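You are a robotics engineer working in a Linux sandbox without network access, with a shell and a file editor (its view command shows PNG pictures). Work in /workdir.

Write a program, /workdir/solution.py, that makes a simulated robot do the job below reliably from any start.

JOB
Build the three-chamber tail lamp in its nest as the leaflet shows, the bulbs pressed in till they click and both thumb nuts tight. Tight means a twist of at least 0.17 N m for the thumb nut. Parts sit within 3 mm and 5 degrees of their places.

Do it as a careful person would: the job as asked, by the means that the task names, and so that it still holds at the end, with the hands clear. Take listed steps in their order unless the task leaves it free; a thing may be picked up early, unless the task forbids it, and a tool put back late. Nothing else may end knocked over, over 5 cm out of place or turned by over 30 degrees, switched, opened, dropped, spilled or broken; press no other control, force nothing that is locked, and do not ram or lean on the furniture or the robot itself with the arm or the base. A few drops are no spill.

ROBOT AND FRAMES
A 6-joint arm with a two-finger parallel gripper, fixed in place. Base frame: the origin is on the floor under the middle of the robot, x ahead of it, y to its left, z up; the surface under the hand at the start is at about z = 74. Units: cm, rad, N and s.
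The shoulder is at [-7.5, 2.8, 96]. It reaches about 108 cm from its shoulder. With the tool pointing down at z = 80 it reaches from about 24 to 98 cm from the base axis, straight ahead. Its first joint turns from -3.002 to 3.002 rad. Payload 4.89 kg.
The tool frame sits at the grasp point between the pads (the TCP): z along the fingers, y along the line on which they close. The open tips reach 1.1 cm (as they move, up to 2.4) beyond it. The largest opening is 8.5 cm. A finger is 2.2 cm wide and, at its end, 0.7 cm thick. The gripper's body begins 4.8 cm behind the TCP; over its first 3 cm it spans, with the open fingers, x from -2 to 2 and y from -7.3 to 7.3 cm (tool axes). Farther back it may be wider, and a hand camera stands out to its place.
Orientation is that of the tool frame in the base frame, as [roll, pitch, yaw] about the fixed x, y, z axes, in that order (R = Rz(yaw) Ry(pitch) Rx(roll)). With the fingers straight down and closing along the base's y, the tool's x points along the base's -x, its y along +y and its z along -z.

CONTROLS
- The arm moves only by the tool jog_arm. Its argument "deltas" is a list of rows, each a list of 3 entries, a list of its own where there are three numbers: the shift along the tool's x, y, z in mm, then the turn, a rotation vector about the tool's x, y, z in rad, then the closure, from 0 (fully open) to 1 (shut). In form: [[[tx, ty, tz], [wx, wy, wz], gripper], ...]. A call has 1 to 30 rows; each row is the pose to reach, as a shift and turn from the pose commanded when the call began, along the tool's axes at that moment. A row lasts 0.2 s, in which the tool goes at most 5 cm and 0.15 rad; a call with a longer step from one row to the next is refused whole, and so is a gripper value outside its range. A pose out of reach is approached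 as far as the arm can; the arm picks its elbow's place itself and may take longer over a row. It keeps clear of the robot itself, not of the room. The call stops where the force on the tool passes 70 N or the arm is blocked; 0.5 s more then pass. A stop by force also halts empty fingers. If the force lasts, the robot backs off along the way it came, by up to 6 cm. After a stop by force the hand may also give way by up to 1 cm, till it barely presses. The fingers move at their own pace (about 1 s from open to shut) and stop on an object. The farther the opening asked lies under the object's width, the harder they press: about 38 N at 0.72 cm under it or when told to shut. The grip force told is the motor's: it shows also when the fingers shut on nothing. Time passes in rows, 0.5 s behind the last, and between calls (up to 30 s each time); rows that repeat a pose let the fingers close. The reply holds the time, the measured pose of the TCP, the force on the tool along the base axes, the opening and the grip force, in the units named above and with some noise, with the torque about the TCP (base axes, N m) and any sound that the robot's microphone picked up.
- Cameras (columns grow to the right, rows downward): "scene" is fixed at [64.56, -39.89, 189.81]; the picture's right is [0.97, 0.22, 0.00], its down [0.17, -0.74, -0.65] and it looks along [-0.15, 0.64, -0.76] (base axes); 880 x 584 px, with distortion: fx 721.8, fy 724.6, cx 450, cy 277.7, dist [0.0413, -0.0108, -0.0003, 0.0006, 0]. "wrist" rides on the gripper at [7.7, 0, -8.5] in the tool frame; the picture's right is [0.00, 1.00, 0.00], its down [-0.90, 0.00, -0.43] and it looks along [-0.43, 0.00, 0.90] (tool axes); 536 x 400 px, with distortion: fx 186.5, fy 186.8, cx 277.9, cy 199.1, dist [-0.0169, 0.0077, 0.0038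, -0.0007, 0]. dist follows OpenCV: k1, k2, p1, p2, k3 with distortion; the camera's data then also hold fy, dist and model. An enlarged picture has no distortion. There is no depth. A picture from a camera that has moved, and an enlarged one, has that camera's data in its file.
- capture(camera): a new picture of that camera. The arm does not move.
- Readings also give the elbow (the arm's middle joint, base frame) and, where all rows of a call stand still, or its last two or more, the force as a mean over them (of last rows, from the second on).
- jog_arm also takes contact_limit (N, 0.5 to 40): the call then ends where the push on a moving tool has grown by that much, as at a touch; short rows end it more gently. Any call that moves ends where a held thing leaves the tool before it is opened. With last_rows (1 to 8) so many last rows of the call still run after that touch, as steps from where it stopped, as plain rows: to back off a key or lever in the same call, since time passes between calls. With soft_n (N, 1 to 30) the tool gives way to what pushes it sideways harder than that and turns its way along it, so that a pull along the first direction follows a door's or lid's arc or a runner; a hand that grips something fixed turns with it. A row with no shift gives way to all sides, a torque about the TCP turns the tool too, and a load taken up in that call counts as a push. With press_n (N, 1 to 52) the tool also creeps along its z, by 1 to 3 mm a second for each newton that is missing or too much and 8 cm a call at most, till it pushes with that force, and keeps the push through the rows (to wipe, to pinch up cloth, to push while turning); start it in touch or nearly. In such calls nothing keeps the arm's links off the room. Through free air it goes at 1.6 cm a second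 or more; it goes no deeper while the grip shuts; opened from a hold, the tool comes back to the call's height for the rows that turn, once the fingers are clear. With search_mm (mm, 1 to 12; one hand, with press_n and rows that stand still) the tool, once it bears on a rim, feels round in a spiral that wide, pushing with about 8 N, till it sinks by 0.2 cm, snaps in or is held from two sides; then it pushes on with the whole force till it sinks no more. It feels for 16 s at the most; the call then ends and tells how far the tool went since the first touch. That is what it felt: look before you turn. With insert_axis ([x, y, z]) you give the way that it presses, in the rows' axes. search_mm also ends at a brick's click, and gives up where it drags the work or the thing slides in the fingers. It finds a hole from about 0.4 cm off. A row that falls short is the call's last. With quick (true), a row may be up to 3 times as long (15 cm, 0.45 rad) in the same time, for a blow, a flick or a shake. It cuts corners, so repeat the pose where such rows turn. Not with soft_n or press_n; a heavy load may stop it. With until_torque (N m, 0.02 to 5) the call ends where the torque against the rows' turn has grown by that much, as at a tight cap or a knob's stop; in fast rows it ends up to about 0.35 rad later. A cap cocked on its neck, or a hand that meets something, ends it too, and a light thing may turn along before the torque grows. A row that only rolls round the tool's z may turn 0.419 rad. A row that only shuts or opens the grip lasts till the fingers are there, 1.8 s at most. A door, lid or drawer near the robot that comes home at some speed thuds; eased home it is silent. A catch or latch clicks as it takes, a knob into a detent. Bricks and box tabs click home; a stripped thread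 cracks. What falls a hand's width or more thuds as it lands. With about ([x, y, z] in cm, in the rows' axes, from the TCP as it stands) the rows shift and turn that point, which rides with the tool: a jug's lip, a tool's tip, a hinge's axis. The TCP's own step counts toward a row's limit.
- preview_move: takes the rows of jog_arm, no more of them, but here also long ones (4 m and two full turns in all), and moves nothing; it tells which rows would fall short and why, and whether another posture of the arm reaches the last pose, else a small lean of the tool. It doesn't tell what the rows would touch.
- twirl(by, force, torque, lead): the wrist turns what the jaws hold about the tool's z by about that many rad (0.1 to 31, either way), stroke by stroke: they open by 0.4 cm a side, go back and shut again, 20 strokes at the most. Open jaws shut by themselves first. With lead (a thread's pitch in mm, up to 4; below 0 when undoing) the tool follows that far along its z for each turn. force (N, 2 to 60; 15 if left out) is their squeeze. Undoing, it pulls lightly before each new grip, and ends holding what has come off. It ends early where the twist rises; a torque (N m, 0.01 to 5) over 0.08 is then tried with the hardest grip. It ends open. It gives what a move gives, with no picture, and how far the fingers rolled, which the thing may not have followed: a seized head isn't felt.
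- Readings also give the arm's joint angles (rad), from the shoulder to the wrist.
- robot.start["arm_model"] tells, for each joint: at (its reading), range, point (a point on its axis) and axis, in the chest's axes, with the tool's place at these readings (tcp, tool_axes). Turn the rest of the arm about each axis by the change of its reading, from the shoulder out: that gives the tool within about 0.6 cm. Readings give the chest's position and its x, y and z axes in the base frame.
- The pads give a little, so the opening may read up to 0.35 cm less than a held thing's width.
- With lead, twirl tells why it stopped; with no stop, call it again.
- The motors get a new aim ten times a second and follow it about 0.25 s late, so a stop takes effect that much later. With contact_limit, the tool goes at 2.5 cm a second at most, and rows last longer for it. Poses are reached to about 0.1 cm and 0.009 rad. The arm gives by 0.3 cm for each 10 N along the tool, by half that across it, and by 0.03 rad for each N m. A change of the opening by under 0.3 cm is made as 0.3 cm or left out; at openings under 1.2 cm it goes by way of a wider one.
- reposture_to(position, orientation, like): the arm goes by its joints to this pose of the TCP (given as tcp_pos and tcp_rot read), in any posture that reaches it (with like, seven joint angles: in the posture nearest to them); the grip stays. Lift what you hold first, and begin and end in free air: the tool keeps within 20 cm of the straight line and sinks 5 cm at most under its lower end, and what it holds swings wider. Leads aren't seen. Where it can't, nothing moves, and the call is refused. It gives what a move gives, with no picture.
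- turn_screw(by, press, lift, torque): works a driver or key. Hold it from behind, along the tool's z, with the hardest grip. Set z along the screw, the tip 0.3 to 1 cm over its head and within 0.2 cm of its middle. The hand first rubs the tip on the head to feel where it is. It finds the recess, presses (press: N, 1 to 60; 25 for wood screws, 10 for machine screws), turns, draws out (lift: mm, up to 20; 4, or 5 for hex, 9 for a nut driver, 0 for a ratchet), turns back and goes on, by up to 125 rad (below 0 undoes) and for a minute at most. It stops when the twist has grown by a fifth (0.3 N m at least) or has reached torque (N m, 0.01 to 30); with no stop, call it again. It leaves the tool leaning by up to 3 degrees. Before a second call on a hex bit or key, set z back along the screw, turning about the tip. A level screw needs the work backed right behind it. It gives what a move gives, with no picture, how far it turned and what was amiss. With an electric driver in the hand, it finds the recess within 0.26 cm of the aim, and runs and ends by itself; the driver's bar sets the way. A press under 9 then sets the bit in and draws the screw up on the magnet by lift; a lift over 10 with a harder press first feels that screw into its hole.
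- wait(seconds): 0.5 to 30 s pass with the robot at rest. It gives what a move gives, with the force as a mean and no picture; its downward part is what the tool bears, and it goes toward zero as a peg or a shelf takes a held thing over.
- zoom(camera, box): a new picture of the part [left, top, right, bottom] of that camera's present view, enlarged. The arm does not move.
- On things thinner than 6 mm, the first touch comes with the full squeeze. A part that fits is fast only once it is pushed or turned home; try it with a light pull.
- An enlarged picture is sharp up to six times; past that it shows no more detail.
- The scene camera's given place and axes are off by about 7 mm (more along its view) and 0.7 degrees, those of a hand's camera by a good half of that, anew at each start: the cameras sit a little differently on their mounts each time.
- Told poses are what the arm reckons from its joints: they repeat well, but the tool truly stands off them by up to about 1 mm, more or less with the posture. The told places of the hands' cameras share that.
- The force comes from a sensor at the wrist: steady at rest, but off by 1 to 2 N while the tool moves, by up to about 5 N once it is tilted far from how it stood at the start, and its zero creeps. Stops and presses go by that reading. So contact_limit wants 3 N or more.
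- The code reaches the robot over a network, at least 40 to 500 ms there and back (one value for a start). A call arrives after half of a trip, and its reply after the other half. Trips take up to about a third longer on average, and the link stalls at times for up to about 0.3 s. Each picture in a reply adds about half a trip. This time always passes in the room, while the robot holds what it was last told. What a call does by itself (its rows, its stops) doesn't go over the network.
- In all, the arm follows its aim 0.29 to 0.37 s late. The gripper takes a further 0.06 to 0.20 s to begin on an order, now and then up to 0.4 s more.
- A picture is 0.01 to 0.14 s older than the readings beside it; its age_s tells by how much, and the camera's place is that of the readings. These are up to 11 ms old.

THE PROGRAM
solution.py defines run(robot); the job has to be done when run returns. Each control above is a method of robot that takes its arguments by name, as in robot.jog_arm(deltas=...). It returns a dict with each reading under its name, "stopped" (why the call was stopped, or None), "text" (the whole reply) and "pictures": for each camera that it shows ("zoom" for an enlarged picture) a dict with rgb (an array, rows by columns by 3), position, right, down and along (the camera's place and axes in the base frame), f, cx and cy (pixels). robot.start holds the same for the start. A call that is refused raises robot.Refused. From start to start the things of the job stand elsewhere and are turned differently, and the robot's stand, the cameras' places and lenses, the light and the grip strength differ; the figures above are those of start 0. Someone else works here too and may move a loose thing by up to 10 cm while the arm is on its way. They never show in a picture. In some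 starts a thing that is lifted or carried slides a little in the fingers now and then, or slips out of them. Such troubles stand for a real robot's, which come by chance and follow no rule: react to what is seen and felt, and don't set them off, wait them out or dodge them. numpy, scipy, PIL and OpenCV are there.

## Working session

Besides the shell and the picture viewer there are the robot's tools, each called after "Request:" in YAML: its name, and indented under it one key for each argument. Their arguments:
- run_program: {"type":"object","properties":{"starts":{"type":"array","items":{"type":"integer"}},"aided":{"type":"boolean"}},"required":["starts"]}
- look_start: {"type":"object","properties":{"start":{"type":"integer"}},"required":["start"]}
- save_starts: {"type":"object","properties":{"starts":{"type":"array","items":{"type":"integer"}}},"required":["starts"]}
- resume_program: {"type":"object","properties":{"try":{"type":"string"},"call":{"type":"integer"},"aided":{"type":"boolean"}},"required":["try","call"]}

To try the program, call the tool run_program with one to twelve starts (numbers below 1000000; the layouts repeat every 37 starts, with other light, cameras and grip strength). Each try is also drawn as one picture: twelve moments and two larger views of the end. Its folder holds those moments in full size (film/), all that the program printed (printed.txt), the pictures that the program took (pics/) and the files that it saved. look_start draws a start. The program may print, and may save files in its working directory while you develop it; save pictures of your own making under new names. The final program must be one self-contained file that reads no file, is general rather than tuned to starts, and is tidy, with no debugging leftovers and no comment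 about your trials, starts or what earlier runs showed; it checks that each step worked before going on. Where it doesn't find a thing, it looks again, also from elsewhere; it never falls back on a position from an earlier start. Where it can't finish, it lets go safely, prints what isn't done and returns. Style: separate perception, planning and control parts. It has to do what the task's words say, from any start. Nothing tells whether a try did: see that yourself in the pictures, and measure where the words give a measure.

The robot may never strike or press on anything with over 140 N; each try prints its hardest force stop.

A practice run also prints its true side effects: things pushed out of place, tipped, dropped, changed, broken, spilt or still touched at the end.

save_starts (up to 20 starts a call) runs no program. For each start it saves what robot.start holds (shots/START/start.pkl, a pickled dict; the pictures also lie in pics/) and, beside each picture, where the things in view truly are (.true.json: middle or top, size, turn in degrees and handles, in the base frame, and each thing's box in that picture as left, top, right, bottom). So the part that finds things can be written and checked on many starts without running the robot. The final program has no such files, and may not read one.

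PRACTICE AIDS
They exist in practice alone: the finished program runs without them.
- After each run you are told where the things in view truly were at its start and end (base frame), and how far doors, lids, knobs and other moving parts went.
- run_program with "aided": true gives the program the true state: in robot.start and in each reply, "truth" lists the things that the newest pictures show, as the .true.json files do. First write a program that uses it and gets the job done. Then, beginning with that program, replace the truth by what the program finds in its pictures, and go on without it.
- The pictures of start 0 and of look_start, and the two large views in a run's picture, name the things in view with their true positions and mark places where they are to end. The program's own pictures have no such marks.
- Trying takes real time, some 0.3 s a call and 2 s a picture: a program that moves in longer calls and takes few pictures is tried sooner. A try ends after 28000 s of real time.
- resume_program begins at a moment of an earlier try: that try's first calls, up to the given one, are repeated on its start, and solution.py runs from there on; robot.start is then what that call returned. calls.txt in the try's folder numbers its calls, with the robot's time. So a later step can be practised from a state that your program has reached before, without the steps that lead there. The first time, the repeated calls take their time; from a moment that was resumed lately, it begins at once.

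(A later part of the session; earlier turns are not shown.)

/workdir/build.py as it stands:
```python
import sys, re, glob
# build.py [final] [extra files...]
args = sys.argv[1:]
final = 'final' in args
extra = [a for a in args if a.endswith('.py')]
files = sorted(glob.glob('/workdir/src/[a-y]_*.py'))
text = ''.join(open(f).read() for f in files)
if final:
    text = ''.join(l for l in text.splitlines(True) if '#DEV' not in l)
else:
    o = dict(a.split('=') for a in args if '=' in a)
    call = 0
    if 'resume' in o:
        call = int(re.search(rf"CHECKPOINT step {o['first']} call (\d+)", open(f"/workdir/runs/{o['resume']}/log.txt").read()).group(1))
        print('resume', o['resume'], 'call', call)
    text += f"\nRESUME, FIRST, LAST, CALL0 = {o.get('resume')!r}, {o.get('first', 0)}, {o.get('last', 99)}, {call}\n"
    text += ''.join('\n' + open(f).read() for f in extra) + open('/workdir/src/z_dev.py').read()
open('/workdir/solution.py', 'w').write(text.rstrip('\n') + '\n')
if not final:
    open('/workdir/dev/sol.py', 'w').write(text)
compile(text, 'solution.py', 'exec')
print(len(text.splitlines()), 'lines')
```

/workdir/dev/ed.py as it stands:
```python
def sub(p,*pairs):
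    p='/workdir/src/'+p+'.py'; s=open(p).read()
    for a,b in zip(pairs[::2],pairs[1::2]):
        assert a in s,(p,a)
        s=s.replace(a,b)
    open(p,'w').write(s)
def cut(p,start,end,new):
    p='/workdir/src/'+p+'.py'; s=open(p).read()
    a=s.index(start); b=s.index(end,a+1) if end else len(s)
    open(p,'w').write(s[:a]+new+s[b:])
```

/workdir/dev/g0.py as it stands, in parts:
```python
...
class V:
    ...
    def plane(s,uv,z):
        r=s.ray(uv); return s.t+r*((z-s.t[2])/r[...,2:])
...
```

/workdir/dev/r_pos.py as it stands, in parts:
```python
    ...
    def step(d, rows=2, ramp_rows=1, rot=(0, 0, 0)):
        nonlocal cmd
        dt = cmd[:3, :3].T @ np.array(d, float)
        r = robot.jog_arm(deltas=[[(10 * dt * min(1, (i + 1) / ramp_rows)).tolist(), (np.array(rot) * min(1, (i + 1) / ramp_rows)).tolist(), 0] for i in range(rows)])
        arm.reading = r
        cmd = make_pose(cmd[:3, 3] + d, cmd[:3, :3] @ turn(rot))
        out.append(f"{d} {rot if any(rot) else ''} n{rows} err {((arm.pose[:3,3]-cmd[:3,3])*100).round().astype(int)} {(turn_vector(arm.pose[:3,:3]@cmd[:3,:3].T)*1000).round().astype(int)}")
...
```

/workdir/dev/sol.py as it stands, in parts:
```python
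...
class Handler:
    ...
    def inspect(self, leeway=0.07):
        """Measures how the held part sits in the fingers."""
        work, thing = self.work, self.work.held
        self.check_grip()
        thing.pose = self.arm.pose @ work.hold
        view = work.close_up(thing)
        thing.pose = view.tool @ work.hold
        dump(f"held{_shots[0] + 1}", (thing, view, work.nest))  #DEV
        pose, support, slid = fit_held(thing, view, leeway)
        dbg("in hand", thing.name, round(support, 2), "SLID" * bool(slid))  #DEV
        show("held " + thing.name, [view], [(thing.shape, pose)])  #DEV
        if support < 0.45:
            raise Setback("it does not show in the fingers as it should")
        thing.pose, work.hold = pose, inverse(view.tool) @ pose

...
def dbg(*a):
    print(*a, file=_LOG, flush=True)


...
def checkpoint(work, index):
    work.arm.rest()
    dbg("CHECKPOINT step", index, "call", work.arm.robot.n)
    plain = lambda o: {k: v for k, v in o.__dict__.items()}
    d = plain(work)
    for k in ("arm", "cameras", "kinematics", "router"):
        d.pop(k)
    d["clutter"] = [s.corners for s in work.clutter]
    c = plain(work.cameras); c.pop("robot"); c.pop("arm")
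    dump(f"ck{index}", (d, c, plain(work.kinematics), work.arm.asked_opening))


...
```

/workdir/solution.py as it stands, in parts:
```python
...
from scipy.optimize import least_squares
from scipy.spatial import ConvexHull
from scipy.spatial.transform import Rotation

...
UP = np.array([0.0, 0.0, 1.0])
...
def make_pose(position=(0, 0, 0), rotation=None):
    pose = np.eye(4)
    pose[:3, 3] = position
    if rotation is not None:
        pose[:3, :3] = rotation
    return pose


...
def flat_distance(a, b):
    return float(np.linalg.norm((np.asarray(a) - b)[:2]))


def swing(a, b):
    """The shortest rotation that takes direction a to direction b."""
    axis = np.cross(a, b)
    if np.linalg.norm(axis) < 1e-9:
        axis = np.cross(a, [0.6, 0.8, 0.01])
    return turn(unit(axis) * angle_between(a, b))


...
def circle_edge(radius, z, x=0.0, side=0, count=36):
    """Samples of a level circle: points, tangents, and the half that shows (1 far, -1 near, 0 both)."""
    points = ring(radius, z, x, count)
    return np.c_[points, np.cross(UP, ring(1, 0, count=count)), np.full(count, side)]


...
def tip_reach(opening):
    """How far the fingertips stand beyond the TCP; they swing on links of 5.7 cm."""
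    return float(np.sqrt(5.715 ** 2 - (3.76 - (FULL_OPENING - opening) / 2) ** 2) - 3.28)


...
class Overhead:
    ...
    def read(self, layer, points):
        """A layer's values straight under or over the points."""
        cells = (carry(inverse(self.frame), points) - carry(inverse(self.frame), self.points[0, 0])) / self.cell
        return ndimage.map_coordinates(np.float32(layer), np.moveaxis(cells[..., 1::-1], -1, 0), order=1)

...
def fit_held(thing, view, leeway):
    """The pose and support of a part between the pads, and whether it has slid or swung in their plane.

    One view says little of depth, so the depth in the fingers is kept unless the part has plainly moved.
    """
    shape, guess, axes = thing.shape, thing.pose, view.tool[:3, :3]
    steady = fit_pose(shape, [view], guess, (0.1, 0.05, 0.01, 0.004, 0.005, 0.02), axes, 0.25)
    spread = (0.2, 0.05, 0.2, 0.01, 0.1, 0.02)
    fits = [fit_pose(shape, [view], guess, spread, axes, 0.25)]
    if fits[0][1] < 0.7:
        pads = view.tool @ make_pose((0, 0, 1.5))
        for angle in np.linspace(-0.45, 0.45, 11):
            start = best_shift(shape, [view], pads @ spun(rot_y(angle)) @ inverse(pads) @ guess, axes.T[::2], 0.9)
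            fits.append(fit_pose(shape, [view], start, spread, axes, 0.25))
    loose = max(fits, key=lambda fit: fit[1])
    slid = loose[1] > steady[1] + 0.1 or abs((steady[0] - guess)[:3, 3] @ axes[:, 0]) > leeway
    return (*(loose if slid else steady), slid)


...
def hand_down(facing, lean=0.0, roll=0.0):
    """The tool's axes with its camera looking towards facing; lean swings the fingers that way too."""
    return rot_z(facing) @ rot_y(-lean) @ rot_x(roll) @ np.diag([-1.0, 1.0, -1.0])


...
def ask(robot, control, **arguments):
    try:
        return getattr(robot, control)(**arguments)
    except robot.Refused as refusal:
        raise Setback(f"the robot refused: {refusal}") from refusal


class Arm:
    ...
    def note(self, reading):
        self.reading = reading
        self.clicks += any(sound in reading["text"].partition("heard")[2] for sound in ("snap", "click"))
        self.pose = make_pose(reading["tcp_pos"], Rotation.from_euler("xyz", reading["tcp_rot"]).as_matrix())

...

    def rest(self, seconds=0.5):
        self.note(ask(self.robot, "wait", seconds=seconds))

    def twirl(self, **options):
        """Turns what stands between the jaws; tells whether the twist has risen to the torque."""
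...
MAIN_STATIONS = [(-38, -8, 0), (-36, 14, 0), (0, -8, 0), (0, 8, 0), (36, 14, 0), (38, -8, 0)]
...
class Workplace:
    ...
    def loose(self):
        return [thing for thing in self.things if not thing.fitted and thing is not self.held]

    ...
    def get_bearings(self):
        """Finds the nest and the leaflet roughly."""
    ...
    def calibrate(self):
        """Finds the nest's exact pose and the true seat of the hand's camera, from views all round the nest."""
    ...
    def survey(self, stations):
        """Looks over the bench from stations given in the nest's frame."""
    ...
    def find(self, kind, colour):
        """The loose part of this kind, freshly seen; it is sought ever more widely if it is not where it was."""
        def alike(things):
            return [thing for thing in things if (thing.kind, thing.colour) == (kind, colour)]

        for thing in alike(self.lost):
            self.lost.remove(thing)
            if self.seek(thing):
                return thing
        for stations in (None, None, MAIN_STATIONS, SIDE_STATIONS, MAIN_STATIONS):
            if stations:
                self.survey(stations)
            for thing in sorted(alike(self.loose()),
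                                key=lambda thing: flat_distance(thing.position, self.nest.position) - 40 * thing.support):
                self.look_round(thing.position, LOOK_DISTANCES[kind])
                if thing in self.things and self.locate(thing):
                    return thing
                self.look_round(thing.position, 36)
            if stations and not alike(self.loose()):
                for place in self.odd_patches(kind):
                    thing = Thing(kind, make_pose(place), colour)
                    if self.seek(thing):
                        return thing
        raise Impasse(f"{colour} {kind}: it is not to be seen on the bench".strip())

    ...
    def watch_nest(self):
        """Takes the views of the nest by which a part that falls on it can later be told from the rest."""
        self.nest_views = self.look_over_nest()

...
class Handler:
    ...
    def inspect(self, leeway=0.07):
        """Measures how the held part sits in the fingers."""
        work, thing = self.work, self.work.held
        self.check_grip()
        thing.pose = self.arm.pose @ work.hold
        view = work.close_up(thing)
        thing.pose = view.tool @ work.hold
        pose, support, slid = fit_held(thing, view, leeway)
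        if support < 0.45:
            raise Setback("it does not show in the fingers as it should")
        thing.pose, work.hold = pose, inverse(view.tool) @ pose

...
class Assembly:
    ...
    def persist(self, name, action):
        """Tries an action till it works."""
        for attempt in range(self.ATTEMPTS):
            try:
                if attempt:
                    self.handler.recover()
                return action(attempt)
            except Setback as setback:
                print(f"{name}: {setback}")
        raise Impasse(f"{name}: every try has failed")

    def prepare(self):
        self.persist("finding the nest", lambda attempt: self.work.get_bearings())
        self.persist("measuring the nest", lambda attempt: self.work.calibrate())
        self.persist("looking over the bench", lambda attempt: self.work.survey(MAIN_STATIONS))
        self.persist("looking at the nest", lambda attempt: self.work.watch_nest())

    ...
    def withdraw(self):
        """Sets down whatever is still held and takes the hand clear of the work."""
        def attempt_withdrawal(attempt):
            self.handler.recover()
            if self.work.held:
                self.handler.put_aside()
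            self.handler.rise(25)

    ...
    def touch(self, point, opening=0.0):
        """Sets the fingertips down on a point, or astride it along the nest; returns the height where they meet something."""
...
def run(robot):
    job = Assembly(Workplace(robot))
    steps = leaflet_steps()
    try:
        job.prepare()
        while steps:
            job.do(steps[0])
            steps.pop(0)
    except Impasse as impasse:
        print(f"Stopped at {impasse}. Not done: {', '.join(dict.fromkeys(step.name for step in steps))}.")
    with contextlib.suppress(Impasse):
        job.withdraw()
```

```bash
cd /workdir && ls runs/033_start82 | grep -v "^ov\|pkl" ; grep -n "twirl" runs/033_start82/calls.txt | head -20 | cut -c1-200; grep -n "twirl" runs/033_start82/log.txt | cut -c1-420 | tail -8; grep -n "heard" runs/033_start82/log.txt | cut -c1-300; cat dev/audit.py; for n in 252 911 1086 1430 1434 1798 1957 2067 2245 2270 2342; do sed -n ${n}p solution.py; done
```

```text
calls.txt
film
film.png
log.txt
pics
printed.txt
solution.py
371:371 697.2 s twirl
375:375 732.6 s twirl
379:379 767.8 s twirl
383:383 803.0 s twirl
388:388 839.6 s twirl
392:392 874.8 s twirl
399:399 896.3 s twirl
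450:450 1008.1 s twirl
457:457 1046.4 s twirl
464:464 1085.3 s twirl
468:468 1120.4 s twirl
475:475 1159.4 s twirl
482:482 1198.3 s twirl
486:486 1218.2 s twirl
513:513 1277.3 s twirl
681:  #450 t1008.1 twirl0 {'by': 6.283185307179586, 'force': 15, 'torque': 0.25, 'lead': 1.0} [50.02, 40.48, 81.68] F [1.0, 0.0, -0.7] T [-0.02, 0.14, 0.01] w 3.55 0.1 mean force: [1.22, 0.16, -0.75] fingers rolled: 6.283 strokes: 4
688:  #457 t1046.4 twirl0 {'by': 6.283185307179586, 'force': 15, 'torque': 0.25, 'lead': 1.0} [50.04, 40.42, 81.57] F [1.6, 0.2, -0.9] T [-0.03, 0.25, 0.0] w 3.55 0.0 mean force: [1.42, 0.17, -0.65] fingers rolled: 6.283 strokes: 4
696:  #464 t1085.3 twirl0 {'by': 6.283185307179586, 'force': 15, 'torque': 0.25, 'lead': 1.0} [50.03, 40.42, 81.65] F [1.7, -0.3, -0.8] T [0.02, 0.25, 0.0] w 3.55 0.1 mean force: [1.61, 0.03, -0.89] fingers rolled: 6.283 strokes: 4
700:  #468 t1120.4 twirl0 {'by': 6.283185307179586, 'force': 15, 'torque': 0.25, 'lead': 1.0} [49.93, 40.41, 81.6] F [1.4, -0.3, -0.8] T [0.03, 0.21, 0.0] w 3.55 0.0 mean force: [1.45, -0.25, -0.91] fingers rolled: 6.283 strokes: 4
707:  #475 t1159.4 twirl0 {'by': 6.283185307179586, 'force': 15, 'torque': 0.25, 'lead': 1.0} [50.09, 40.5, 81.61] F [1.5, 0.3, -1.2] T [-0.05, 0.24, 0.01] w 3.55 0.1 mean force: [1.56, 0.06, -0.96] fingers rolled: 6.283 strokes: 4
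715:  #482 t1198.3 twirl0 {'by': 6.283185307179586, 'force': 15, 'torque': 0.25, 'lead': 1.0} [50.04, 40.43, 81.62] F [1.8, -0.1, -1.1] T [0.02, 0.27, 0.01] w 3.55 0.1 mean force: [1.7, 0.0, -1.27] fingers rolled: 6.283 strokes: 4
719:  #486 t1218.2 twirl0 {'by': 6.283185307179586, 'force': 15, 'torque': 0.25, 'lead': 1.0} [50.03, 40.45, 81.66] F [1.6, 0.0, -1.0] T [-0.02, 0.22, 0.0] w 3.64 0.1 mean force: [1.7, 0.06, -0.84] fingers rolled: 0.471 strokes: 2 stopped: the twist at the wrist rose to the torque asked for
746:  #513 t1277.3 twirl0 {'by': 6.283185307179586, 'force': 15, 'torque': 0.25, 'lead': 1.0} [33.31, 57.1, 81.69] F [1.8, 0.1, -1.0] T [-0.02, 0.27, -0.02] w 3.64 0.1 mean force: [1.6, 0.05, -1.0] fingers rolled: 0.122 strokes: 2 stopped: the twist at the wrist rose to the torque asked for
148:  #92 t159.8 jog_a8 {'press_n': 32} [37.41, 53.03, 82.81] F [-2.7, -5.2, 33.2] T [-0.12, 0.08, -0.01] w 0.0 27.9 mean force: [-2.49, -4.62, 31.12] heard: snap
244:  #153 t279.3 jog_a8 {'press_n': 32} [41.7, 48.85, 82.8] F [-2.8, -3.3, 31.8] T [-0.15, 0.03, 0.0] w 0.0 28.0 mean force: [-2.41, -2.66, 31.0] heard: snap
300:  #191 t353.8 jog_a8 {'press_n': 22} [45.94, 44.56, 82.84] F [-1.1, -0.3, 20.0] T [-0.09, 0.16, 0.03] w 0.0 27.5 mean force: [-0.46, -0.11, 20.64] heard: snap
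import sys,re,numpy as np
for r in sys.argv[1:]:
    s=open(r+'/log.txt').read()
    h=re.findall(r"TRUTH lamp housing \[(.*?)\] yaw (\S+)",s)[-1]; c=np.array(h[0].split(','),float); a=np.radians(float(h[1])); ax=np.array([np.cos(a),np.sin(a)])
    seated={}
    for n,p in re.findall(r"TRUTH (\w+ wedge bulb|triple reflector) \[(.*?)\]",s):
        p=np.array(p.split(','),float); x=(p-c)[:2]@ax; y=np.cross(np.r_[ax,0],np.r_[(p-c)[:2],0])[2]
        if abs(y)<.4 and p[2]<79.05 and abs(x)<7: seated[n.split()[0][0]+str(round(x/6))]=p[2]
    F=max(np.linalg.norm(np.array(f.split(','),float)) for f in re.findall(r" F \[(.*?)\]",s))
    sb=[m[:28] for m in re.findall(r"SETBACK .*?cm (.*)",s)]
    print(r.split('/')[-1],'snap',s.count('heard: snap'),'tight',s.count('twist at the wrist rose'),' '.join(f"{k}:{v}" for k,v in seated.items()),'maxF %.0f'%F,'LEANT'*('leant' in s),'THUD'*('thud' in s),'REFUSED'*('refused' in s),'drag'*('\ndrag' in s),sb or '')
                  np.vstack([circle_edge(2.225, 2.95, side=-1, count=60), circle_edge(1.905, 3.39, side=-1, count=60)])),
    """How ill each pixel of a view fits a sought part: not at all on unexplained patches of its tint, most on the mat."""
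        spans = [(points[:, 2], points[:, 3], np.linspace(0, 1, 11)), (points[:, 3], points[:, 4], np.linspace(-0.3, 1, 6)),
        """The pose of the shut fingertips on a part's middle, or None, and the shift that takes it most into the open."""
        poses = [make_pose((*middle[:2], top + tip_reach(0)), hand_down(facing)) for facing in np.arange(12) * np.pi / 6]
                                key=lambda thing: flat_distance(thing.position, self.nest.position) - 40 * thing.support):
        """Finds a part and takes it so that it can go to one of the targets, shifting or righting it first if need be."""
        """Lowers the held part into its seat; where it meets a rim over the height enough, it feels round for the way."""
        """The gasket fits tightly round the reflector's cups; where it catches on the collars, it is worked over them."""
        """Sets the fingertips down on a point, or astride it along the nest; returns the height where they meet something."""
        grip = make_pose(step.part.position + UP * (0.5 + tip_reach(2.3)), swing(arm.pose[:3, 2], -UP) @ arm.pose[:3, :3])
```

```bash
cd /workdir && grep -l "crack" runs/03*/log.txt; grep -ho "heard: .*" runs/030_*/log.txt runs/031_*/log.txt runs/033_*/log.txt | cut -c1-30 | sort | uniq -c; cp -r src dev/src_backup_033 && python3 - <<'E'
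exec(open('dev/ed.py').read())
sub('a_base',
 '''                  np.vstack([circle_edge(2.225, 2.95, side=-1, count=60), circle_edge(1.905, 3.39, side=-1, count=60)])),''',
 '''                  np.vstack([circle_edge(r, z, side=-1, count=60) for r, z in ((2.225, 2.95), (1.905, 3.39))])),''')
sub('c_find2',
 '''"""How ill each pixel of a view fits a sought part: not at all on unexplained patches of its tint, most on the mat."""''',
 '''"""How ill each pixel of a view fits a sought part: least on unexplained patches of its tint, most on the mat."""''')
sub('c_find',
 '''    """The pose and support of a part between the pads, and whether it has slid or swung in their plane.
''','''    """The pose and support of a part between the pads; it may have slid or swung in their plane.
''',
 '''    return (*(loose if slid else steady), slid)''','''    dbg("   SLID" * bool(slid))  #DEV
    return loose if slid else steady''')
sub('d_plan',
 '''        spans = [(points[:, 2], points[:, 3], np.linspace(0, 1, 11)), (points[:, 3], points[:, 4], np.linspace(-0.3, 1, 6)),
                 (points[:, 4], corner, np.linspace(-0.25, 1, 5)), (corner, points[:, 5], np.linspace(-0.25, 0.5, 4))]''',
 '''        spans = [(points[:, 2], points[:, 3], np.linspace(0, 1, 11)),
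                 (points[:, 3], points[:, 4], np.linspace(-0.3, 1, 6)),
                 (points[:, 4], corner, np.linspace(-0.25, 1, 5)),
                 (corner, points[:, 5], np.linspace(-0.25, 0.5, 4))]''')
sub('d_plan2',
 '''"""The pose of the shut fingertips on a part's middle, or None, and the shift that takes it most into the open."""''',
 '''"""The pose of the shut fingertips on a part's middle, or None, and the best shift into the open."""''',
 '''        poses = [make_pose((*middle[:2], top + tip_reach(0)), hand_down(facing)) for facing in np.arange(12) * np.pi / 6]''',
 '''        poses = [make_pose((*middle[:2], top + tip_reach(0)), hand_down(facing))
                 for facing in np.arange(12) * np.pi / 6]''')
sub('e_ctl','''    def rest(self, seconds=0.5):
        self.note(ask(self.robot, "wait", seconds=seconds))

''','')
sub('z_dev','''    work.arm.rest()
''','''    work.arm.note(ask(work.arm.robot, "wait", seconds=0.5))
''')
sub('f_job',
 '''        for thing in alike(self.lost):
            self.lost.remove(thing)''',
 '''        def rank(thing):
            return flat_distance(thing.position, self.nest.position) - 40 * thing.support

        for thing in alike(self.lost):
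            self.lost.remove(thing)''',
 '''            for thing in sorted(alike(self.loose()),
                                key=lambda thing: flat_distance(thing.position, self.nest.position) - 40 * thing.support):''',
 '''            for thing in sorted(alike(self.loose()), key=rank):''')
sub('g_handle',
 '''"""Finds a part and takes it so that it can go to one of the targets, shifting or righting it first if need be."""''',
 '''"""Finds a part and takes it so that it can go to one of the targets; it is shifted or righted if need be."""''',
 '''"""Lowers the held part into its seat; where it meets a rim over the height enough, it feels round for the way."""''',
 '''"""Lowers the held part into its seat; if it stops over the height enough, it feels round for the way in."""''',
 '''pose, support, slid = fit_held(thing, view, leeway)''','''pose, support = fit_held(thing, view, leeway)''',
 '''round(support, 2), "SLID" * bool(slid))  #DEV''','''round(support, 2))  #DEV''')
sub('h_build',
 '''"""The gasket fits tightly round the reflector's cups; where it catches on the collars, it is worked over them."""''',
 '''"""The gasket fits tightly round the reflector's cups; if it catches on the collars, it is worked over them."""''',
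 '''"""Sets the fingertips down on a point, or astride it along the nest; returns the height where they meet something."""''',
 '''"""Sets the fingertips down on a point, or astride it along the nest; returns the height where they touch."""''',
 '''        grip = make_pose(step.part.position + UP * (0.5 + tip_reach(2.3)), swing(arm.pose[:3, 2], -UP) @ arm.pose[:3, :3])''',
 '''        upright = swing(arm.pose[:3, 2], -UP) @ arm.pose[:3, :3]
        grip = make_pose(step.part.position + UP * (0.5 + tip_reach(2.3)), upright)''',
 '''        """Tries an action till it works."""''','''        """Tries an action till it works. A fit that breaks down on a poor picture counts as a setback too."""''',
 '''            except Setback as setback:
                print(f"{name}: {setback}")''','''            except (Setback, ValueError, QhullError, cv2.error) as setback:
                print(f"{name}: {setback}")''',
 '''            steps.pop(0)
    except Impasse as impasse:''','''            steps.pop(0)
        print(f"The lamp is built: {job.arm.clicks} clicks were heard, and both nuts hold {job.TWIST} N m.")
    except Impasse as impasse:''',
 '''        def attempt_withdrawal(attempt):''','''        def attempt_withdrawal(_):''',
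 '''lambda attempt: self.work.get_bearings()''','''lambda _: self.work.get_bearings()''',
 '''lambda attempt: self.work.calibrate()''','''lambda _: self.work.calibrate()''',
 '''lambda attempt: self.work.survey(MAIN_STATIONS)''','''lambda _: self.work.survey(MAIN_STATIONS)''',
 '''lambda attempt: self.work.watch_nest()''','''lambda _: self.work.watch_nest()''')
sub('a_base','from scipy.spatial import ConvexHull\n','from scipy.spatial import ConvexHull, QhullError\n')
E
grep -n "fit_held\|\.rest(" src/*.py dev/x_*.py; python3 build.py final && awk 'length>120{print FILENAME": "FNR": "length}' solution.py; python3 -c "import solution; print('ok')"; tail -22 solution.py; grep -n -A1 "^def \|^class " solution.py | awk 'NR>0' | wc -l; python3 - <<'E'
import re
s=open('/workdir/solution.py').read()
print([m.start() for m in re.finditer(r'\n\n\n\n',s)], re.findall(r'[^\n]\n\n?# =====.*\n# (.*)',s))
E
```

```text
     96 heard: snap
src/c_find.py:326:def fit_held(thing, view, leeway):
src/g_handle.py:103:        pose, support = fit_held(thing, view, leeway)
2375 lines
ok
            raise Setback("it does not come tight")
        arm.shift(UP * 3)
        height = self.touch(top)
        arm.shift(UP * 3)
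        if height > 0.2:
            raise Setback("it has come tight over its seat")
        self.work.watch_nest()


def run(robot):
    job = Assembly(Workplace(robot))
    steps = leaflet_steps()
    try:
        job.prepare()
        while steps:
            job.do(steps[0])
            steps.pop(0)
        print(f"The lamp is built: {job.arm.clicks} clicks were heard, and both nuts hold {job.TWIST} N m.")
    except Impasse as impasse:
        print(f"Stopped at {impasse}. Not done: {', '.join(dict.fromkeys(step.name for step in steps))}.")
    with contextlib.suppress(Impasse):
        job.withdraw()
290
[] ['Geometry']
```

Request:
run_program:
  starts: [78,85]

```text
start 78: the program ran to its end; ended at 1474 s after 528 calls; force stops 0; side effects: none; picture: runs/034_start78/film.png
truly, at the start (base frame, cm): triple reflector middle [45.8, 50.3, 74.8], turned 108.0 degrees; lamp gasket middle [27.1, 78.0, 75.6], turned 34.0 degrees; lamp bezel middle [70.0, 44.4, 75.8], turned 47.0 degrees; orange lens middle [62.0, 67.7, 75.8], turned 113.0 degrees; red lens middle [69.4, 23.3, 75.8], turned 124.0 degrees; white lens middle [76.4, 33.3, 75.8], turned -4.0 degrees; orange wedge bulb middle [43.5, 93.6, 75.0], turned 64.0 degrees; clear wedge bulb middle [34.2, 65.3, 75.0], turned 17.0 degrees; clear wedge bulb middle [37.2, 74.1, 75.0], turned 112.0 degrees; thumb nut middle [86.2, 46.0, 74.8], turned 64.0 degrees; thumb nut middle [82.7, 39.8, 74.8], turned -77.0 degrees; yellow parts rest middle [27.1, 78.0, 74.7], turned -56.0 degrees
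truly, at the end (base frame, cm): lamp gasket middle [52.3, 59.4, 77.4], turned -45.0 degrees; lamp bezel middle [52.2, 59.5, 78.3], turned -45.0 degrees; orange lens middle [48.1, 63.7, 79.4], turned 112.0 degrees; red lens middle [52.3, 59.5, 79.4], turned 110.0 degrees; white lens middle [56.6, 55.3, 79.4], turned -20.0 degrees; thumb nut middle [60.7, 51.1, 79.6], turned 75.0 degrees; thumb nut middle [43.9, 67.7, 79.6], turned -56.0 degrees; lamp housing middle [52.3, 59.4, 77.5], turned -45.0 degrees; blue parts rest middle [70.0, 44.4, 74.7], turned -43.0 degrees; leaflet middle [79.8, 71.0, 87.3], turned -46.0 degrees
The lamp is built: 3 clicks were heard, and both nuts hold 0.25 N m.

start 85: the program ran to its end; ended at 1327 s after 570 calls; force stops 0; side effects: none; picture: runs/034_start85/film.png
truly, at the start (base frame, cm): triple reflector middle [56.9, -21.9, 74.8], turned -26.0 degrees; lamp gasket middle [68.6, -15.2, 75.6], turned -38.0 degrees; lamp bezel middle [24.2, -51.9, 75.8], turned -42.0 degrees; orange lens middle [8.9, -66.7, 75.8], turned 59.0 degrees; red lens middle [28.4, -76.8, 75.8], turned 47.0 degrees; white lens middle [37.5, -26.2, 75.8], turned -62.0 degrees; orange wedge bulb middle [66.4, -36.1, 75.0], turned 83.0 degrees; clear wedge bulb middle [50.5, -23.5, 75.0], turned -76.0 degrees; clear wedge bulb middle [85.7, -22.1, 75.0], turned 165.0 degrees; thumb nut middle [40.3, -54.4, 74.8], turned 103.0 degrees; thumb nut middle [24.5, -84.2, 74.8], turned -99.0 degrees; blue parts rest middle [24.2, -51.9, 74.7], turned -132.0 degrees; lamp housing middle [45.3, -38.2, 77.5], turned -135.0 degrees; leaflet middle [60.4, -64.7, 87.3], turned -131.0 degrees
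truly, at the end (base frame, cm): lamp gasket middle [45.2, -38.2, 77.4], turned -135.0 degrees; lamp bezel middle [45.3, -38.1, 78.3], turned -135.0 degrees; orange lens middle [49.5, -33.9, 79.4], turned 109.0 degrees; red lens middle [45.3, -38.1, 79.4], turned 50.0 degrees; white lens middle [41.1, -42.4, 79.4], turned -99.0 degrees; thumb nut middle [53.6, -29.8, 79.6], turned 101.0 degrees; thumb nut middle [37.0, -46.5, 79.6], turned -92.0 degrees; lamp housing middle [45.3, -38.2, 77.5], turned -135.0 degrees; blue parts rest middle [24.2, -51.9, 74.7], turned -132.0 degrees; leaflet middle [60.4, -64.7, 87.3], turned -131.0 degrees
The lamp is built: 3 clicks were heard, and both nuts hold 0.25 N m.
```

```bash
cd /workdir && md5sum solution.py runs/034_start85/solution.py && ls runs | tail -4
```

```text
c62f0694c8778ba7d2cb33d577f97d86  solution.py
c62f0694c8778ba7d2cb33d577f97d86  runs/034_start85/solution.py
033_start80
033_start82
034_start78
034_start85
```

View /workdir/runs/034_start85/film.png

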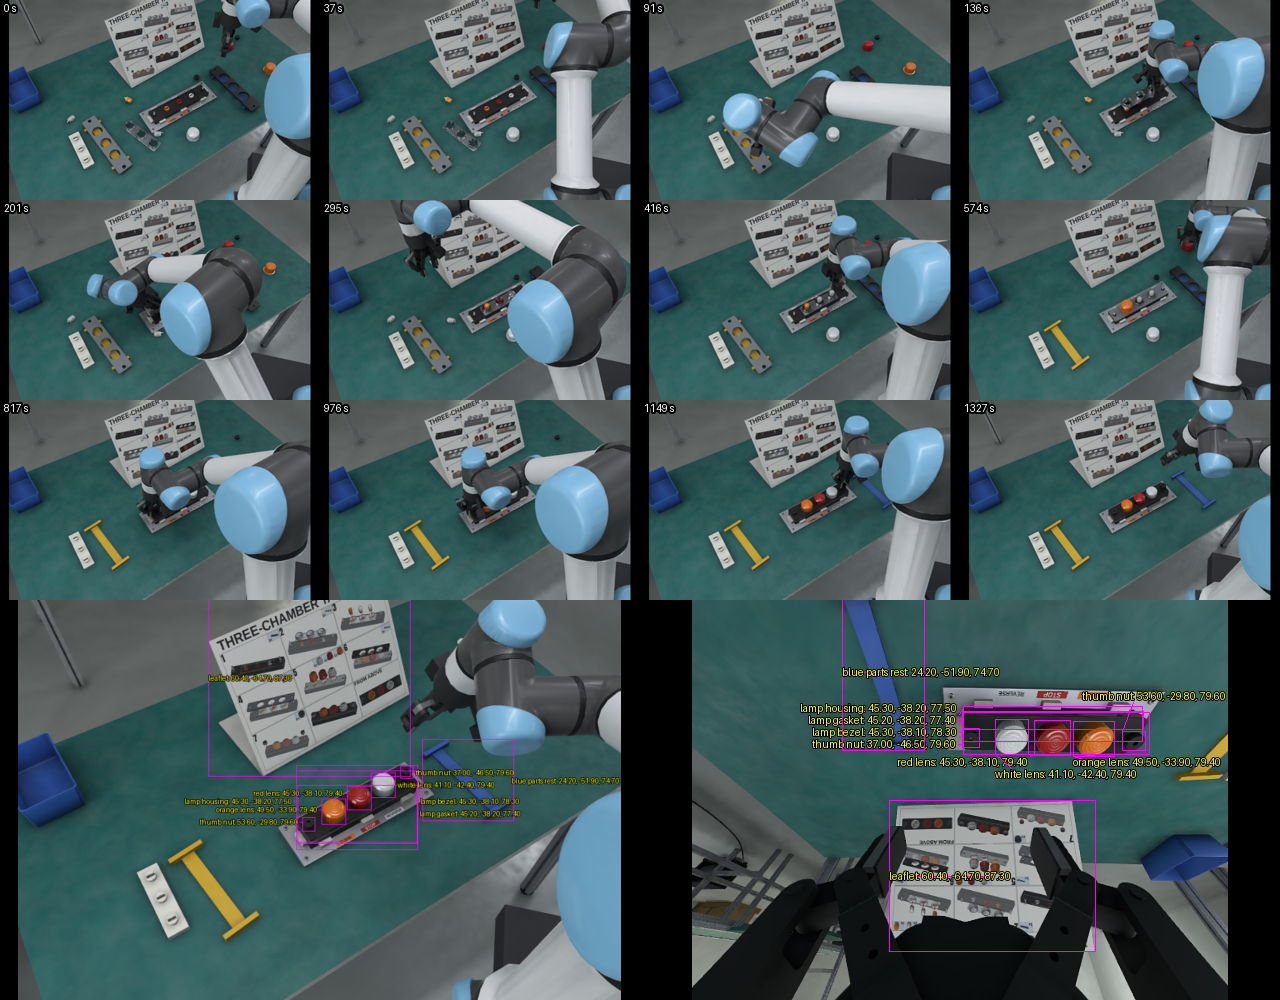

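Request:
run_program:
  starts: [20,21,22,23,24,25,26,27,28,29]

```text
start 20: the program ran to its end; ended at 1292 s after 508 calls; force stops 0; side effects: none; picture: runs/035_start20/film.png
truly, at the start (base frame, cm): triple reflector middle [40.2, 61.8, 74.8], turned -37.0 degrees; lamp gasket middle [20.7, 64.4, 75.6], turned 42.0 degrees; lamp bezel middle [60.8, 28.6, 75.8], turned 47.0 degrees; orange lens middle [60.4, 8.8, 75.8], turned -15.0 degrees; red lens middle [89.1, 23.7, 75.8], turned 82.0 degrees; white lens middle [71.1, 13.1, 75.8], turned 122.0 degrees; orange wedge bulb middle [35.5, 77.9, 75.0], turned 101.0 degrees; clear wedge bulb middle [18.8, 70.8, 75.0], turned -29.0 degrees; clear wedge bulb middle [9.5, 69.4, 75.0], turned -123.0 degrees; thumb nut middle [78.6, 25.3, 74.8], turned -166.0 degrees; thumb nut middle [68.3, 24.7, 74.8], turned 37.0 degrees; yellow parts rest middle [20.7, 64.4, 74.7], turned -48.0 degrees; bulb rack middle [18.0, 76.7, 75.0], turned -45.0 degrees
truly, at the end (base frame, cm): lamp gasket middle [45.3, 45.3, 77.4], turned -45.0 degrees; lamp bezel middle [45.2, 45.2, 78.3], turned -45.0 degrees; orange lens middle [41.0, 49.4, 79.4], turned 27.0 degrees; red lens middle [45.2, 45.2, 79.4], turned 79.0 degrees; white lens middle [49.5, 41.0, 79.4], turned 124.0 degrees; thumb nut middle [53.6, 37.0, 79.6], turned -164.0 degrees; thumb nut middle [36.9, 53.6, 79.6], turned 57.0 degrees; lamp housing middle [45.2, 45.3, 77.5], turned -45.0 degrees; blue parts rest middle [60.8, 28.6, 74.7], turned -43.0 degrees; leaflet middle [65.1, 66.9, 87.3], turned -55.0 degrees
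The lamp is built: 3 clicks were heard, and both nuts hold 0.25 N m.

start 21: the program ran to its end; ended at 1327 s after 532 calls; force stops 0; side effects: none; picture: runs/035_start21/film.png
truly, at the start (base frame, cm): triple reflector middle [52.6, -0.5, 74.8], turned -119.0 degrees; lamp gasket middle [68.4, 32.4, 75.6], turned -6.0 degrees; lamp bezel middle [57.7, -22.0, 75.8], turned -10.0 degrees; orange lens middle [71.7, 1.0, 75.8], turned 60.0 degrees; red lens middle [66.5, -33.1, 75.8], turned -101.0 degrees; white lens middle [56.1, -34.9, 75.8], turned -152.0 degrees; orange wedge bulb middle [72.1, 19.4, 75.0], turned -83.0 degrees; clear wedge bulb middle [78.2, 22.1, 75.0], turned -69.0 degrees; clear wedge bulb middle [76.4, 48.1, 75.0], turned 48.0 degrees; thumb nut middle [63.2, -52.5, 74.8], turned 67.0 degrees; thumb nut middle [78.8, -48.1, 74.8], turned -36.0 degrees; blue parts rest middle [57.7, -22.0, 74.7], turned -100.0 degrees
truly, at the end (base frame, cm): lamp gasket middle [64.0, 0.1, 77.4], turned -90.0 degrees; lamp bezel middle [64.0, 0.1, 78.3], turned -90.0 degrees; orange lens middle [64.0, 6.1, 79.4], turned 57.0 degrees; red lens middle [64.0, 0.0, 79.4], turned -105.0 degrees; white lens middle [64.0, -5.9, 79.4], turned -148.0 degrees; thumb nut middle [64.1, -11.8, 79.6], turned 62.0 degrees; thumb nut middle [64.0, 11.8, 79.6], turned -7.0 degrees; lamp housing middle [64.0, 0.0, 77.5], turned -90.0 degrees; blue parts rest middle [57.7, -22.0, 74.7], turned -100.0 degrees; leaflet middle [94.0, -6.9, 87.3], turned -87.0 degrees
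red lens at +0 cm: it is no longer where it was seen
The lamp is built: 3 clicks were heard, and both nuts hold 0.25 N m.

start 22: the program ran to its end; ended at 1377 s after 573 calls; force stops 0; side effects: none; picture: runs/035_start22/film.png
truly, at the start (base frame, cm): triple reflector middle [46.9, 38.8, 74.8], turned 2.0 degrees; lamp gasket middle [32.4, 65.3, 75.6], turned 62.0 degrees; lamp bezel middle [75.2, 29.3, 75.8], turned 61.0 degrees; orange lens middle [82.9, 16.6, 75.8], turned -179.0 degrees; red lens middle [68.9, 46.9, 75.8], turned 70.0 degrees; white lens middle [71.5, 5.8, 75.8], turned 33.0 degrees; orange wedge bulb middle [56.1, 70.0, 75.0], turned -17.0 degrees; clear wedge bulb middle [15.0, 73.4, 75.0], turned -117.0 degrees; clear wedge bulb middle [36.5, 88.7, 75.0], turned -16.0 degrees; thumb nut middle [96.3, 37.3, 74.8], turned 79.0 degrees; thumb nut middle [65.8, 13.6, 74.8], turned 41.0 degrees
truly, at the end (base frame, cm): lamp gasket middle [55.8, 48.9, 77.4], turned -45.0 degrees; lamp bezel middle [55.9, 48.9, 78.3], turned -45.0 degrees; orange lens middle [51.6, 53.0, 79.4], turned -135.0 degrees; red lens middle [55.9, 48.8, 79.4], turned 25.0 degrees; white lens middle [60.2, 44.6, 79.4], turned 33.0 degrees; thumb nut middle [64.2, 40.5, 79.6], turned 72.0 degrees; thumb nut middle [47.5, 57.1, 79.6], turned 55.0 degrees; lamp housing middle [55.9, 48.8, 77.5], turned -45.0 degrees; blue parts rest middle [75.2, 29.3, 74.7], turned -29.0 degrees; leaflet middle [82.3, 66.6, 87.3], turned -52.0 degrees
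gasket at +0 cm: the move was stopped: stopped in row 3: the held thing left the tool; the commanded pose is now the measured one
The lamp is built: 3 clicks were heard, and both nuts hold 0.25 N m.

start 23: the program ran to its end; ended at 1274 s after 524 calls; force stops 0; side effects: none; picture: runs/035_start23/film.png
truly, at the start (base frame, cm): triple reflector middle [45.2, 66.3, 74.8], turned 53.0 degrees; lamp gasket middle [33.9, 73.7, 75.6], turned 46.0 degrees; lamp bezel middle [73.2, 31.9, 75.8], turned 48.0 degrees; orange lens middle [62.7, 63.7, 75.8], turned 44.0 degrees; red lens middle [95.2, 16.0, 75.8], turned 179.0 degrees; white lens middle [80.5, 15.1, 75.8], turned -42.0 degrees; orange wedge bulb middle [36.6, 58.9, 75.0], turned 173.0 degrees; clear wedge bulb middle [29.2, 90.7, 75.0], turned -150.0 degrees; clear wedge bulb middle [48.3, 86.7, 75.0], turned -16.0 degrees; thumb nut middle [84.4, 27.5, 74.8], turned 91.0 degrees; thumb nut middle [68.3, 58.6, 74.8], turned 92.0 degrees
truly, at the end (base frame, cm): lamp gasket middle [59.5, 52.3, 77.4], turned -45.0 degrees; lamp bezel middle [59.5, 52.3, 78.3], turned -45.0 degrees; orange lens middle [55.2, 56.5, 79.4], turned 35.0 degrees; red lens middle [59.5, 52.3, 79.4], turned -178.0 degrees; white lens middle [63.8, 48.1, 79.4], turned -86.0 degrees; thumb nut middle [67.8, 44.0, 79.6], turned 83.0 degrees; thumb nut middle [51.1, 60.6, 79.6], turned 86.0 degrees; lamp housing middle [59.4, 52.3, 77.5], turned -45.0 degrees; blue parts rest middle [73.2, 31.9, 74.7], turned -42.0 degrees; leaflet middle [81.2, 75.2, 87.3], turned -44.0 degrees
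The lamp is built: 3 clicks were heard, and both nuts hold 0.25 N m.

start 24: the program ran to its end; ended at 1391 s after 552 calls; force stops 0; side effects: none; picture: runs/035_start24/film.png
truly, at the start (base frame, cm): triple reflector middle [38.4, 67.3, 74.8], turned 40.0 degrees; lamp gasket middle [25.4, 71.9, 75.6], turned 39.0 degrees; lamp bezel middle [61.1, 25.7, 75.8], turned 42.0 degrees; orange lens middle [85.8, 35.1, 75.8], turned -175.0 degrees; red lens middle [84.8, 17.4, 75.8], turned -82.0 degrees; white lens middle [39.1, 32.9, 75.8], turned -70.0 degrees; orange wedge bulb middle [32.6, 58.1, 75.0], turned -175.0 degrees; clear wedge bulb middle [49.5, 69.2, 75.0], turned 168.0 degrees; clear wedge bulb middle [24.5, 51.1, 75.0], turned -97.0 degrees; thumb nut middle [71.6, 22.5, 74.8], turned 18.0 degrees; thumb nut middle [82.9, 9.4, 74.8], turned -166.0 degrees; lamp housing middle [48.8, 48.8, 77.5], turned -45.0 degrees; yellow parts rest middle [25.4, 71.9, 74.7], turned -51.0 degrees
truly, at the end (base frame, cm): lamp gasket middle [48.7, 48.8, 77.4], turned -45.0 degrees; lamp bezel middle [48.7, 48.8, 78.3], turned -45.0 degrees; orange lens middle [44.4, 53.1, 79.4], turned -147.0 degrees; red lens middle [48.7, 48.8, 79.4], turned -75.0 degrees; white lens middle [52.9, 44.6, 79.4], turned -97.0 degrees; thumb nut middle [40.4, 57.1, 79.6], turned 27.0 degrees; thumb nut middle [57.1, 40.5, 79.6], turned -157.0 degrees; lamp housing middle [48.8, 48.8, 77.5], turned -45.0 degrees; blue parts rest middle [61.1, 25.7, 74.7], turned -48.0 degrees; leaflet middle [71.0, 72.7, 87.3], turned -56.0 degrees
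bezel at +0 cm: it does not go into its seat
bezel at +0 cm: it does not go into its seat
The lamp is built: 3 clicks were heard, and both nuts hold 0.25 N m.

start 25: the program ran to its end; ended at 1353 s after 525 calls; force stops 0; side effects: none; picture: runs/035_start25/film.png
truly, at the start (base frame, cm): triple reflector middle [39.5, 48.6, 74.8], turned -38.0 degrees; lamp gasket middle [23.1, 76.7, 75.6], turned 44.0 degrees; lamp bezel middle [61.9, 35.0, 75.8], turned 56.0 degrees; orange lens middle [64.4, 59.4, 75.8], turned 85.0 degrees; red lens middle [52.6, 42.7, 75.8], turned -138.0 degrees; white lens middle [73.2, 16.9, 75.8], turned 152.0 degrees; orange wedge bulb middle [15.0, 94.8, 75.0], turned 128.0 degrees; clear wedge bulb middle [44.5, 78.3, 75.0], turned -79.0 degrees; clear wedge bulb middle [30.2, 67.8, 75.0], turned 150.0 degrees; thumb nut middle [88.7, 22.1, 74.8], turned 73.0 degrees; thumb nut middle [73.8, 33.3, 74.8], turned 113.0 degrees; blue parts rest middle [61.9, 35.0, 74.7], turned -34.0 degrees
truly, at the end (base frame, cm): lamp gasket middle [52.4, 59.5, 77.4], turned -45.0 degrees; lamp bezel middle [52.4, 59.5, 78.3], turned -45.0 degrees; orange lens middle [48.1, 63.7, 79.4], turned 102.0 degrees; red lens middle [52.4, 59.5, 79.4], turned -168.0 degrees; white lens middle [56.6, 55.3, 79.4], turned 142.0 degrees; thumb nut middle [60.7, 51.1, 79.6], turned 76.0 degrees; thumb nut middle [44.0, 67.8, 79.6], turned 133.0 degrees; lamp housing middle [52.3, 59.5, 77.5], turned -45.0 degrees; blue parts rest middle [61.9, 35.0, 74.7], turned -34.0 degrees; leaflet middle [75.4, 76.0, 87.3], turned -45.0 degrees
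The lamp is built: 3 clicks were heard, and both nuts hold 0.25 N m.

start 26: the program ran to its end; ended at 1324 s after 688 calls; force stops 0; side effects: none; picture: runs/035_start26/film.png
truly, at the start (base frame, cm): triple reflector middle [58.3, 63.6, 74.8], turned -47.0 degrees; lamp gasket middle [31.1, 76.2, 75.6], turned 49.0 degrees; lamp bezel middle [77.4, 40.6, 75.8], turned 26.0 degrees; orange lens middle [56.8, 29.3, 75.8], turned -170.0 degrees; red lens middle [70.1, 50.5, 75.8], turned -160.0 degrees; white lens middle [73.5, 14.7, 75.8], turned 39.0 degrees; orange wedge bulb middle [34.5, 67.7, 75.0], turned 0.0 degrees; clear wedge bulb middle [49.7, 73.7, 75.0], turned -69.0 degrees; clear wedge bulb middle [12.7, 84.6, 75.0], turned 104.0 degrees; thumb nut middle [85.9, 17.4, 74.8], turned 86.0 degrees; thumb nut middle [86.3, 32.6, 74.8], turned -109.0 degrees
truly, at the end (base frame, cm): triple reflector middle [44.9, 44.9, 76.7], turned -45.0 degrees; lamp gasket middle [52.2, 52.5, 76.0], turned 135.0 degrees; lamp bezel middle [77.4, 40.6, 75.8], turned 26.0 degrees; orange lens middle [56.8, 29.3, 75.8], turned -170.0 degrees; red lens middle [70.1, 50.5, 75.8], turned -160.0 degrees; white lens middle [73.5, 14.7, 75.8], turned 39.0 degrees; orange wedge bulb middle [40.6, 49.1, 77.7], turned -45.0 degrees; clear wedge bulb middle [44.8, 44.9, 77.7], turned 134.0 degrees; clear wedge bulb middle [49.1, 40.6, 77.7], turned -45.0 degrees; thumb nut middle [85.9, 17.4, 74.8], turned 86.0 degrees; thumb nut middle [86.3, 32.6, 74.8], turned -109.0 degrees; lamp housing middle [44.8, 44.9, 76.5], turned -45.0 degrees; blue parts rest middle [77.4, 40.6, 74.7], turned -64.0 degrees; leaflet middle [68.7, 79.2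, 87.3], turned -45.0 degrees; yellow parts rest middle [31.1, 76.2, 74.7], turned -41.0 degrees
gasket at +0 cm: it has slipped out of the fingers
gasket at +0 cm: the fingers did not close on it
gasket at +0 cm: there is no room for the fingers at it
gasket at +0 cm: it does not go into its seat
gasket at +0 cm: it has slipped out of the fingers
gasket at +0 cm: it has slipped out of the fingers
gasket at +0 cm: it does not lie in its seat
gasket at +0 cm: it does not lie in its seat
Stopped at gasket at +0 cm: every try has failed. Not done: gasket at +0 cm, orange lens at -6 cm, red lens at +0 cm, white lens at +6 cm, bezel at +0 cm, nut at -12 cm, nut at +12 cm.

start 27: the program ran to its end; ended at 1408 s after 560 calls; force stops 0; side effects: none; picture: runs/035_start27/film.png
truly, at the start (base frame, cm): triple reflector middle [45.9, 57.8, 74.8], turned -46.0 degrees; lamp gasket middle [29.1, 67.8, 75.6], turned 26.0 degrees; lamp bezel middle [57.1, 24.6, 75.8], turned 62.0 degrees; orange lens middle [39.4, 31.9, 75.8], turned 84.0 degrees; red lens middle [89.3, 26.2, 75.8], turned 65.0 degrees; white lens middle [70.1, 18.4, 75.8], turned -48.0 degrees; orange wedge bulb middle [30.2, 62.6, 75.0], turned -141.0 degrees; clear wedge bulb middle [28.3, 85.5, 75.0], turned 8.0 degrees; clear wedge bulb middle [17.9, 74.7, 75.0], turned 151.0 degrees; thumb nut middle [62.6, 14.7, 74.8], turned 152.0 degrees; thumb nut middle [82.4, 28.1, 74.8], turned -126.0 degrees; yellow parts rest middle [29.1, 67.8, 74.7], turned -64.0 degrees; bulb rack middle [15.0, 76.3, 75.0], turned -25.0 degrees; lamp housing middle [45.3, 45.3, 77.5], turned -45.0 degrees
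truly, at the end (base frame, cm): lamp gasket middle [45.3, 45.3, 77.4], turned -45.0 degrees; lamp bezel middle [45.3, 45.2, 78.3], turned -44.0 degrees; orange lens middle [41.0, 49.4, 79.4], turned 104.0 degrees; red lens middle [45.2, 45.2, 79.4], turned 52.0 degrees; white lens middle [49.6, 41.0, 79.4], turned -60.0 degrees; thumb nut middle [36.9, 53.6, 79.6], turned 179.0 degrees; thumb nut middle [53.7, 36.9, 79.6], turned -126.0 degrees; lamp housing middle [45.3, 45.2, 77.5], turned -45.0 degrees; blue parts rest middle [57.1, 24.6, 74.7], turned -28.0 degrees; leaflet middle [70.9, 62.6, 87.3], turned -53.0 degrees
The lamp is built: 3 clicks were heard, and both nuts hold 0.25 N m.

start 28: the program ran to its end; ended at 283 s after 153 calls; force stops 0; side effects: none; picture: runs/035_start28/film.png
truly, at the start (base frame, cm): triple reflector middle [47.8, 63.7, 74.8], turned -158.0 degrees; lamp gasket middle [36.0, 67.8, 75.6], turned 47.0 degrees; lamp bezel middle [80.5, 29.1, 75.8], turned 48.0 degrees; orange lens middle [96.6, 25.8, 75.8], turned 135.0 degrees; red lens middle [61.9, 25.9, 75.8], turned -60.0 degrees; white lens middle [58.3, 39.4, 75.8], turned 88.0 degrees; orange wedge bulb middle [43.8, 55.4, 75.0], turned 109.0 degrees; clear wedge bulb middle [38.3, 88.2, 75.0], turned -32.0 degrees; clear wedge bulb middle [25.5, 78.2, 75.0], turned 79.0 degrees; thumb nut middle [103.6, 35.0, 74.8], turned -67.0 degrees; thumb nut middle [87.9, 22.7, 74.8], turned -84.0 degrees; lamp housing middle [62.9, 48.8, 77.5], turned -45.0 degrees; yellow parts rest middle [36.0, 67.8, 74.7], turned -43.0 degrees
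truly, at the end (base frame, cm): triple reflector middle [62.9, 48.7, 77.7], turned 135.0 degrees; lamp gasket middle [36.0, 67.8, 75.6], turned 47.0 degrees; lamp bezel middle [80.5, 29.1, 75.8], turned 48.0 degrees; orange lens middle [96.6, 25.8, 75.8], turned 135.0 degrees; red lens middle [61.9, 25.9, 75.8], turned -60.0 degrees; white lens middle [58.3, 39.4, 75.8], turned 88.0 degrees; orange wedge bulb middle [58.7, 53.0, 78.7], turned -45.0 degrees; clear wedge bulb middle [38.3, 88.2, 75.0], turned -32.0 degrees; clear wedge bulb middle [25.5, 78.2, 75.0], turned 79.0 degrees; thumb nut middle [103.6, 35.0, 74.8], turned -67.0 degrees; thumb nut middle [87.9, 22.7, 74.8], turned -84.0 degrees; bulb rack middle [35.7, 80.3, 75.0], turned -45.0 degrees; yellow parts rest middle [36.0, 67.8, 74.7], turned -43.0 degrees; blue stock bin middle [53.7, 113.1, 77.5], turned -42.0 degrees
clear bulb at +0 cm: there is no room for the fingers at it
clear bulb at +0 cm: there is no room for the fingers at it
clear bulb at +0 cm: there is no room for the fingers at it
clear bulb at +0 cm: there is no room for the fingers at it
clear bulb at +0 cm: there is no room for the fingers at it
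clear bulb at +0 cm: there is no room for the fingers at it
clear bulb at +0 cm: there is no room for the fingers at it
clear bulb at +0 cm: there is no room for the fingers at it
Stopped at clear bulb at +0 cm: every try has failed. Not done: clear bulb at +0 cm, clear bulb at +6 cm, gasket at +0 cm, orange lens at -6 cm, red lens at +0 cm, white lens at +6 cm, bezel at +0 cm, nut at -12 cm, nut at +12 cm.

start 29: the program ran to its end; ended at 1299 s after 526 calls; force stops 0; side effects: none; picture: runs/035_start29/film.png
truly, at the start (base frame, cm): triple reflector middle [46.3, 60.5, 74.8], turned -123.0 degrees; lamp gasket middle [36.4, 67.5, 75.6], turned 45.0 degrees; lamp bezel middle [81.4, 27.7, 75.8], turned 49.0 degrees; orange lens middle [70.6, 48.1, 75.8], turned 170.0 degrees; red lens middle [52.4, 31.0, 75.8], turned -136.0 degrees; white lens middle [106.0, 34.1, 75.8], turned 103.0 degrees; orange wedge bulb middle [20.9, 70.3, 75.0], turned -94.0 degrees; clear wedge bulb middle [41.1, 85.2, 75.0], turned 172.0 degrees; clear wedge bulb middle [31.5, 84.8, 75.0], turned -86.0 degrees; thumb nut middle [65.3, 22.3, 74.8], turned 96.0 degrees; thumb nut middle [58.1, 20.4, 74.8], turned 64.0 degrees; yellow parts rest middle [36.4, 67.5, 74.7], turned -45.0 degrees; bulb rack middle [30.3, 76.8, 75.0], turned -73.0 degrees
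truly, at the end (base frame, cm): lamp gasket middle [59.4, 45.3, 77.4], turned -45.0 degrees; lamp bezel middle [59.4, 45.4, 78.3], turned -45.0 degrees; orange lens middle [55.0, 49.5, 79.4], turned -174.0 degrees; red lens middle [59.3, 45.3, 79.4], turned -151.0 degrees; white lens middle [63.6, 41.1, 79.4], turned 63.0 degrees; thumb nut middle [67.8, 37.0, 79.6], turned 94.0 degrees; thumb nut middle [51.0, 53.6, 79.6], turned 78.0 degrees; lamp housing middle [59.4, 45.3, 77.5], turned -45.0 degrees; blue parts rest middle [81.4, 27.7, 74.7], turned -41.0 degrees; leaflet middle [71.0, 71.8, 87.3], turned -42.0 degrees
bezel at +0 cm: it does not go into its seat
The lamp is built: 3 clicks were heard, and both nuts hold 0.25 N m.
```

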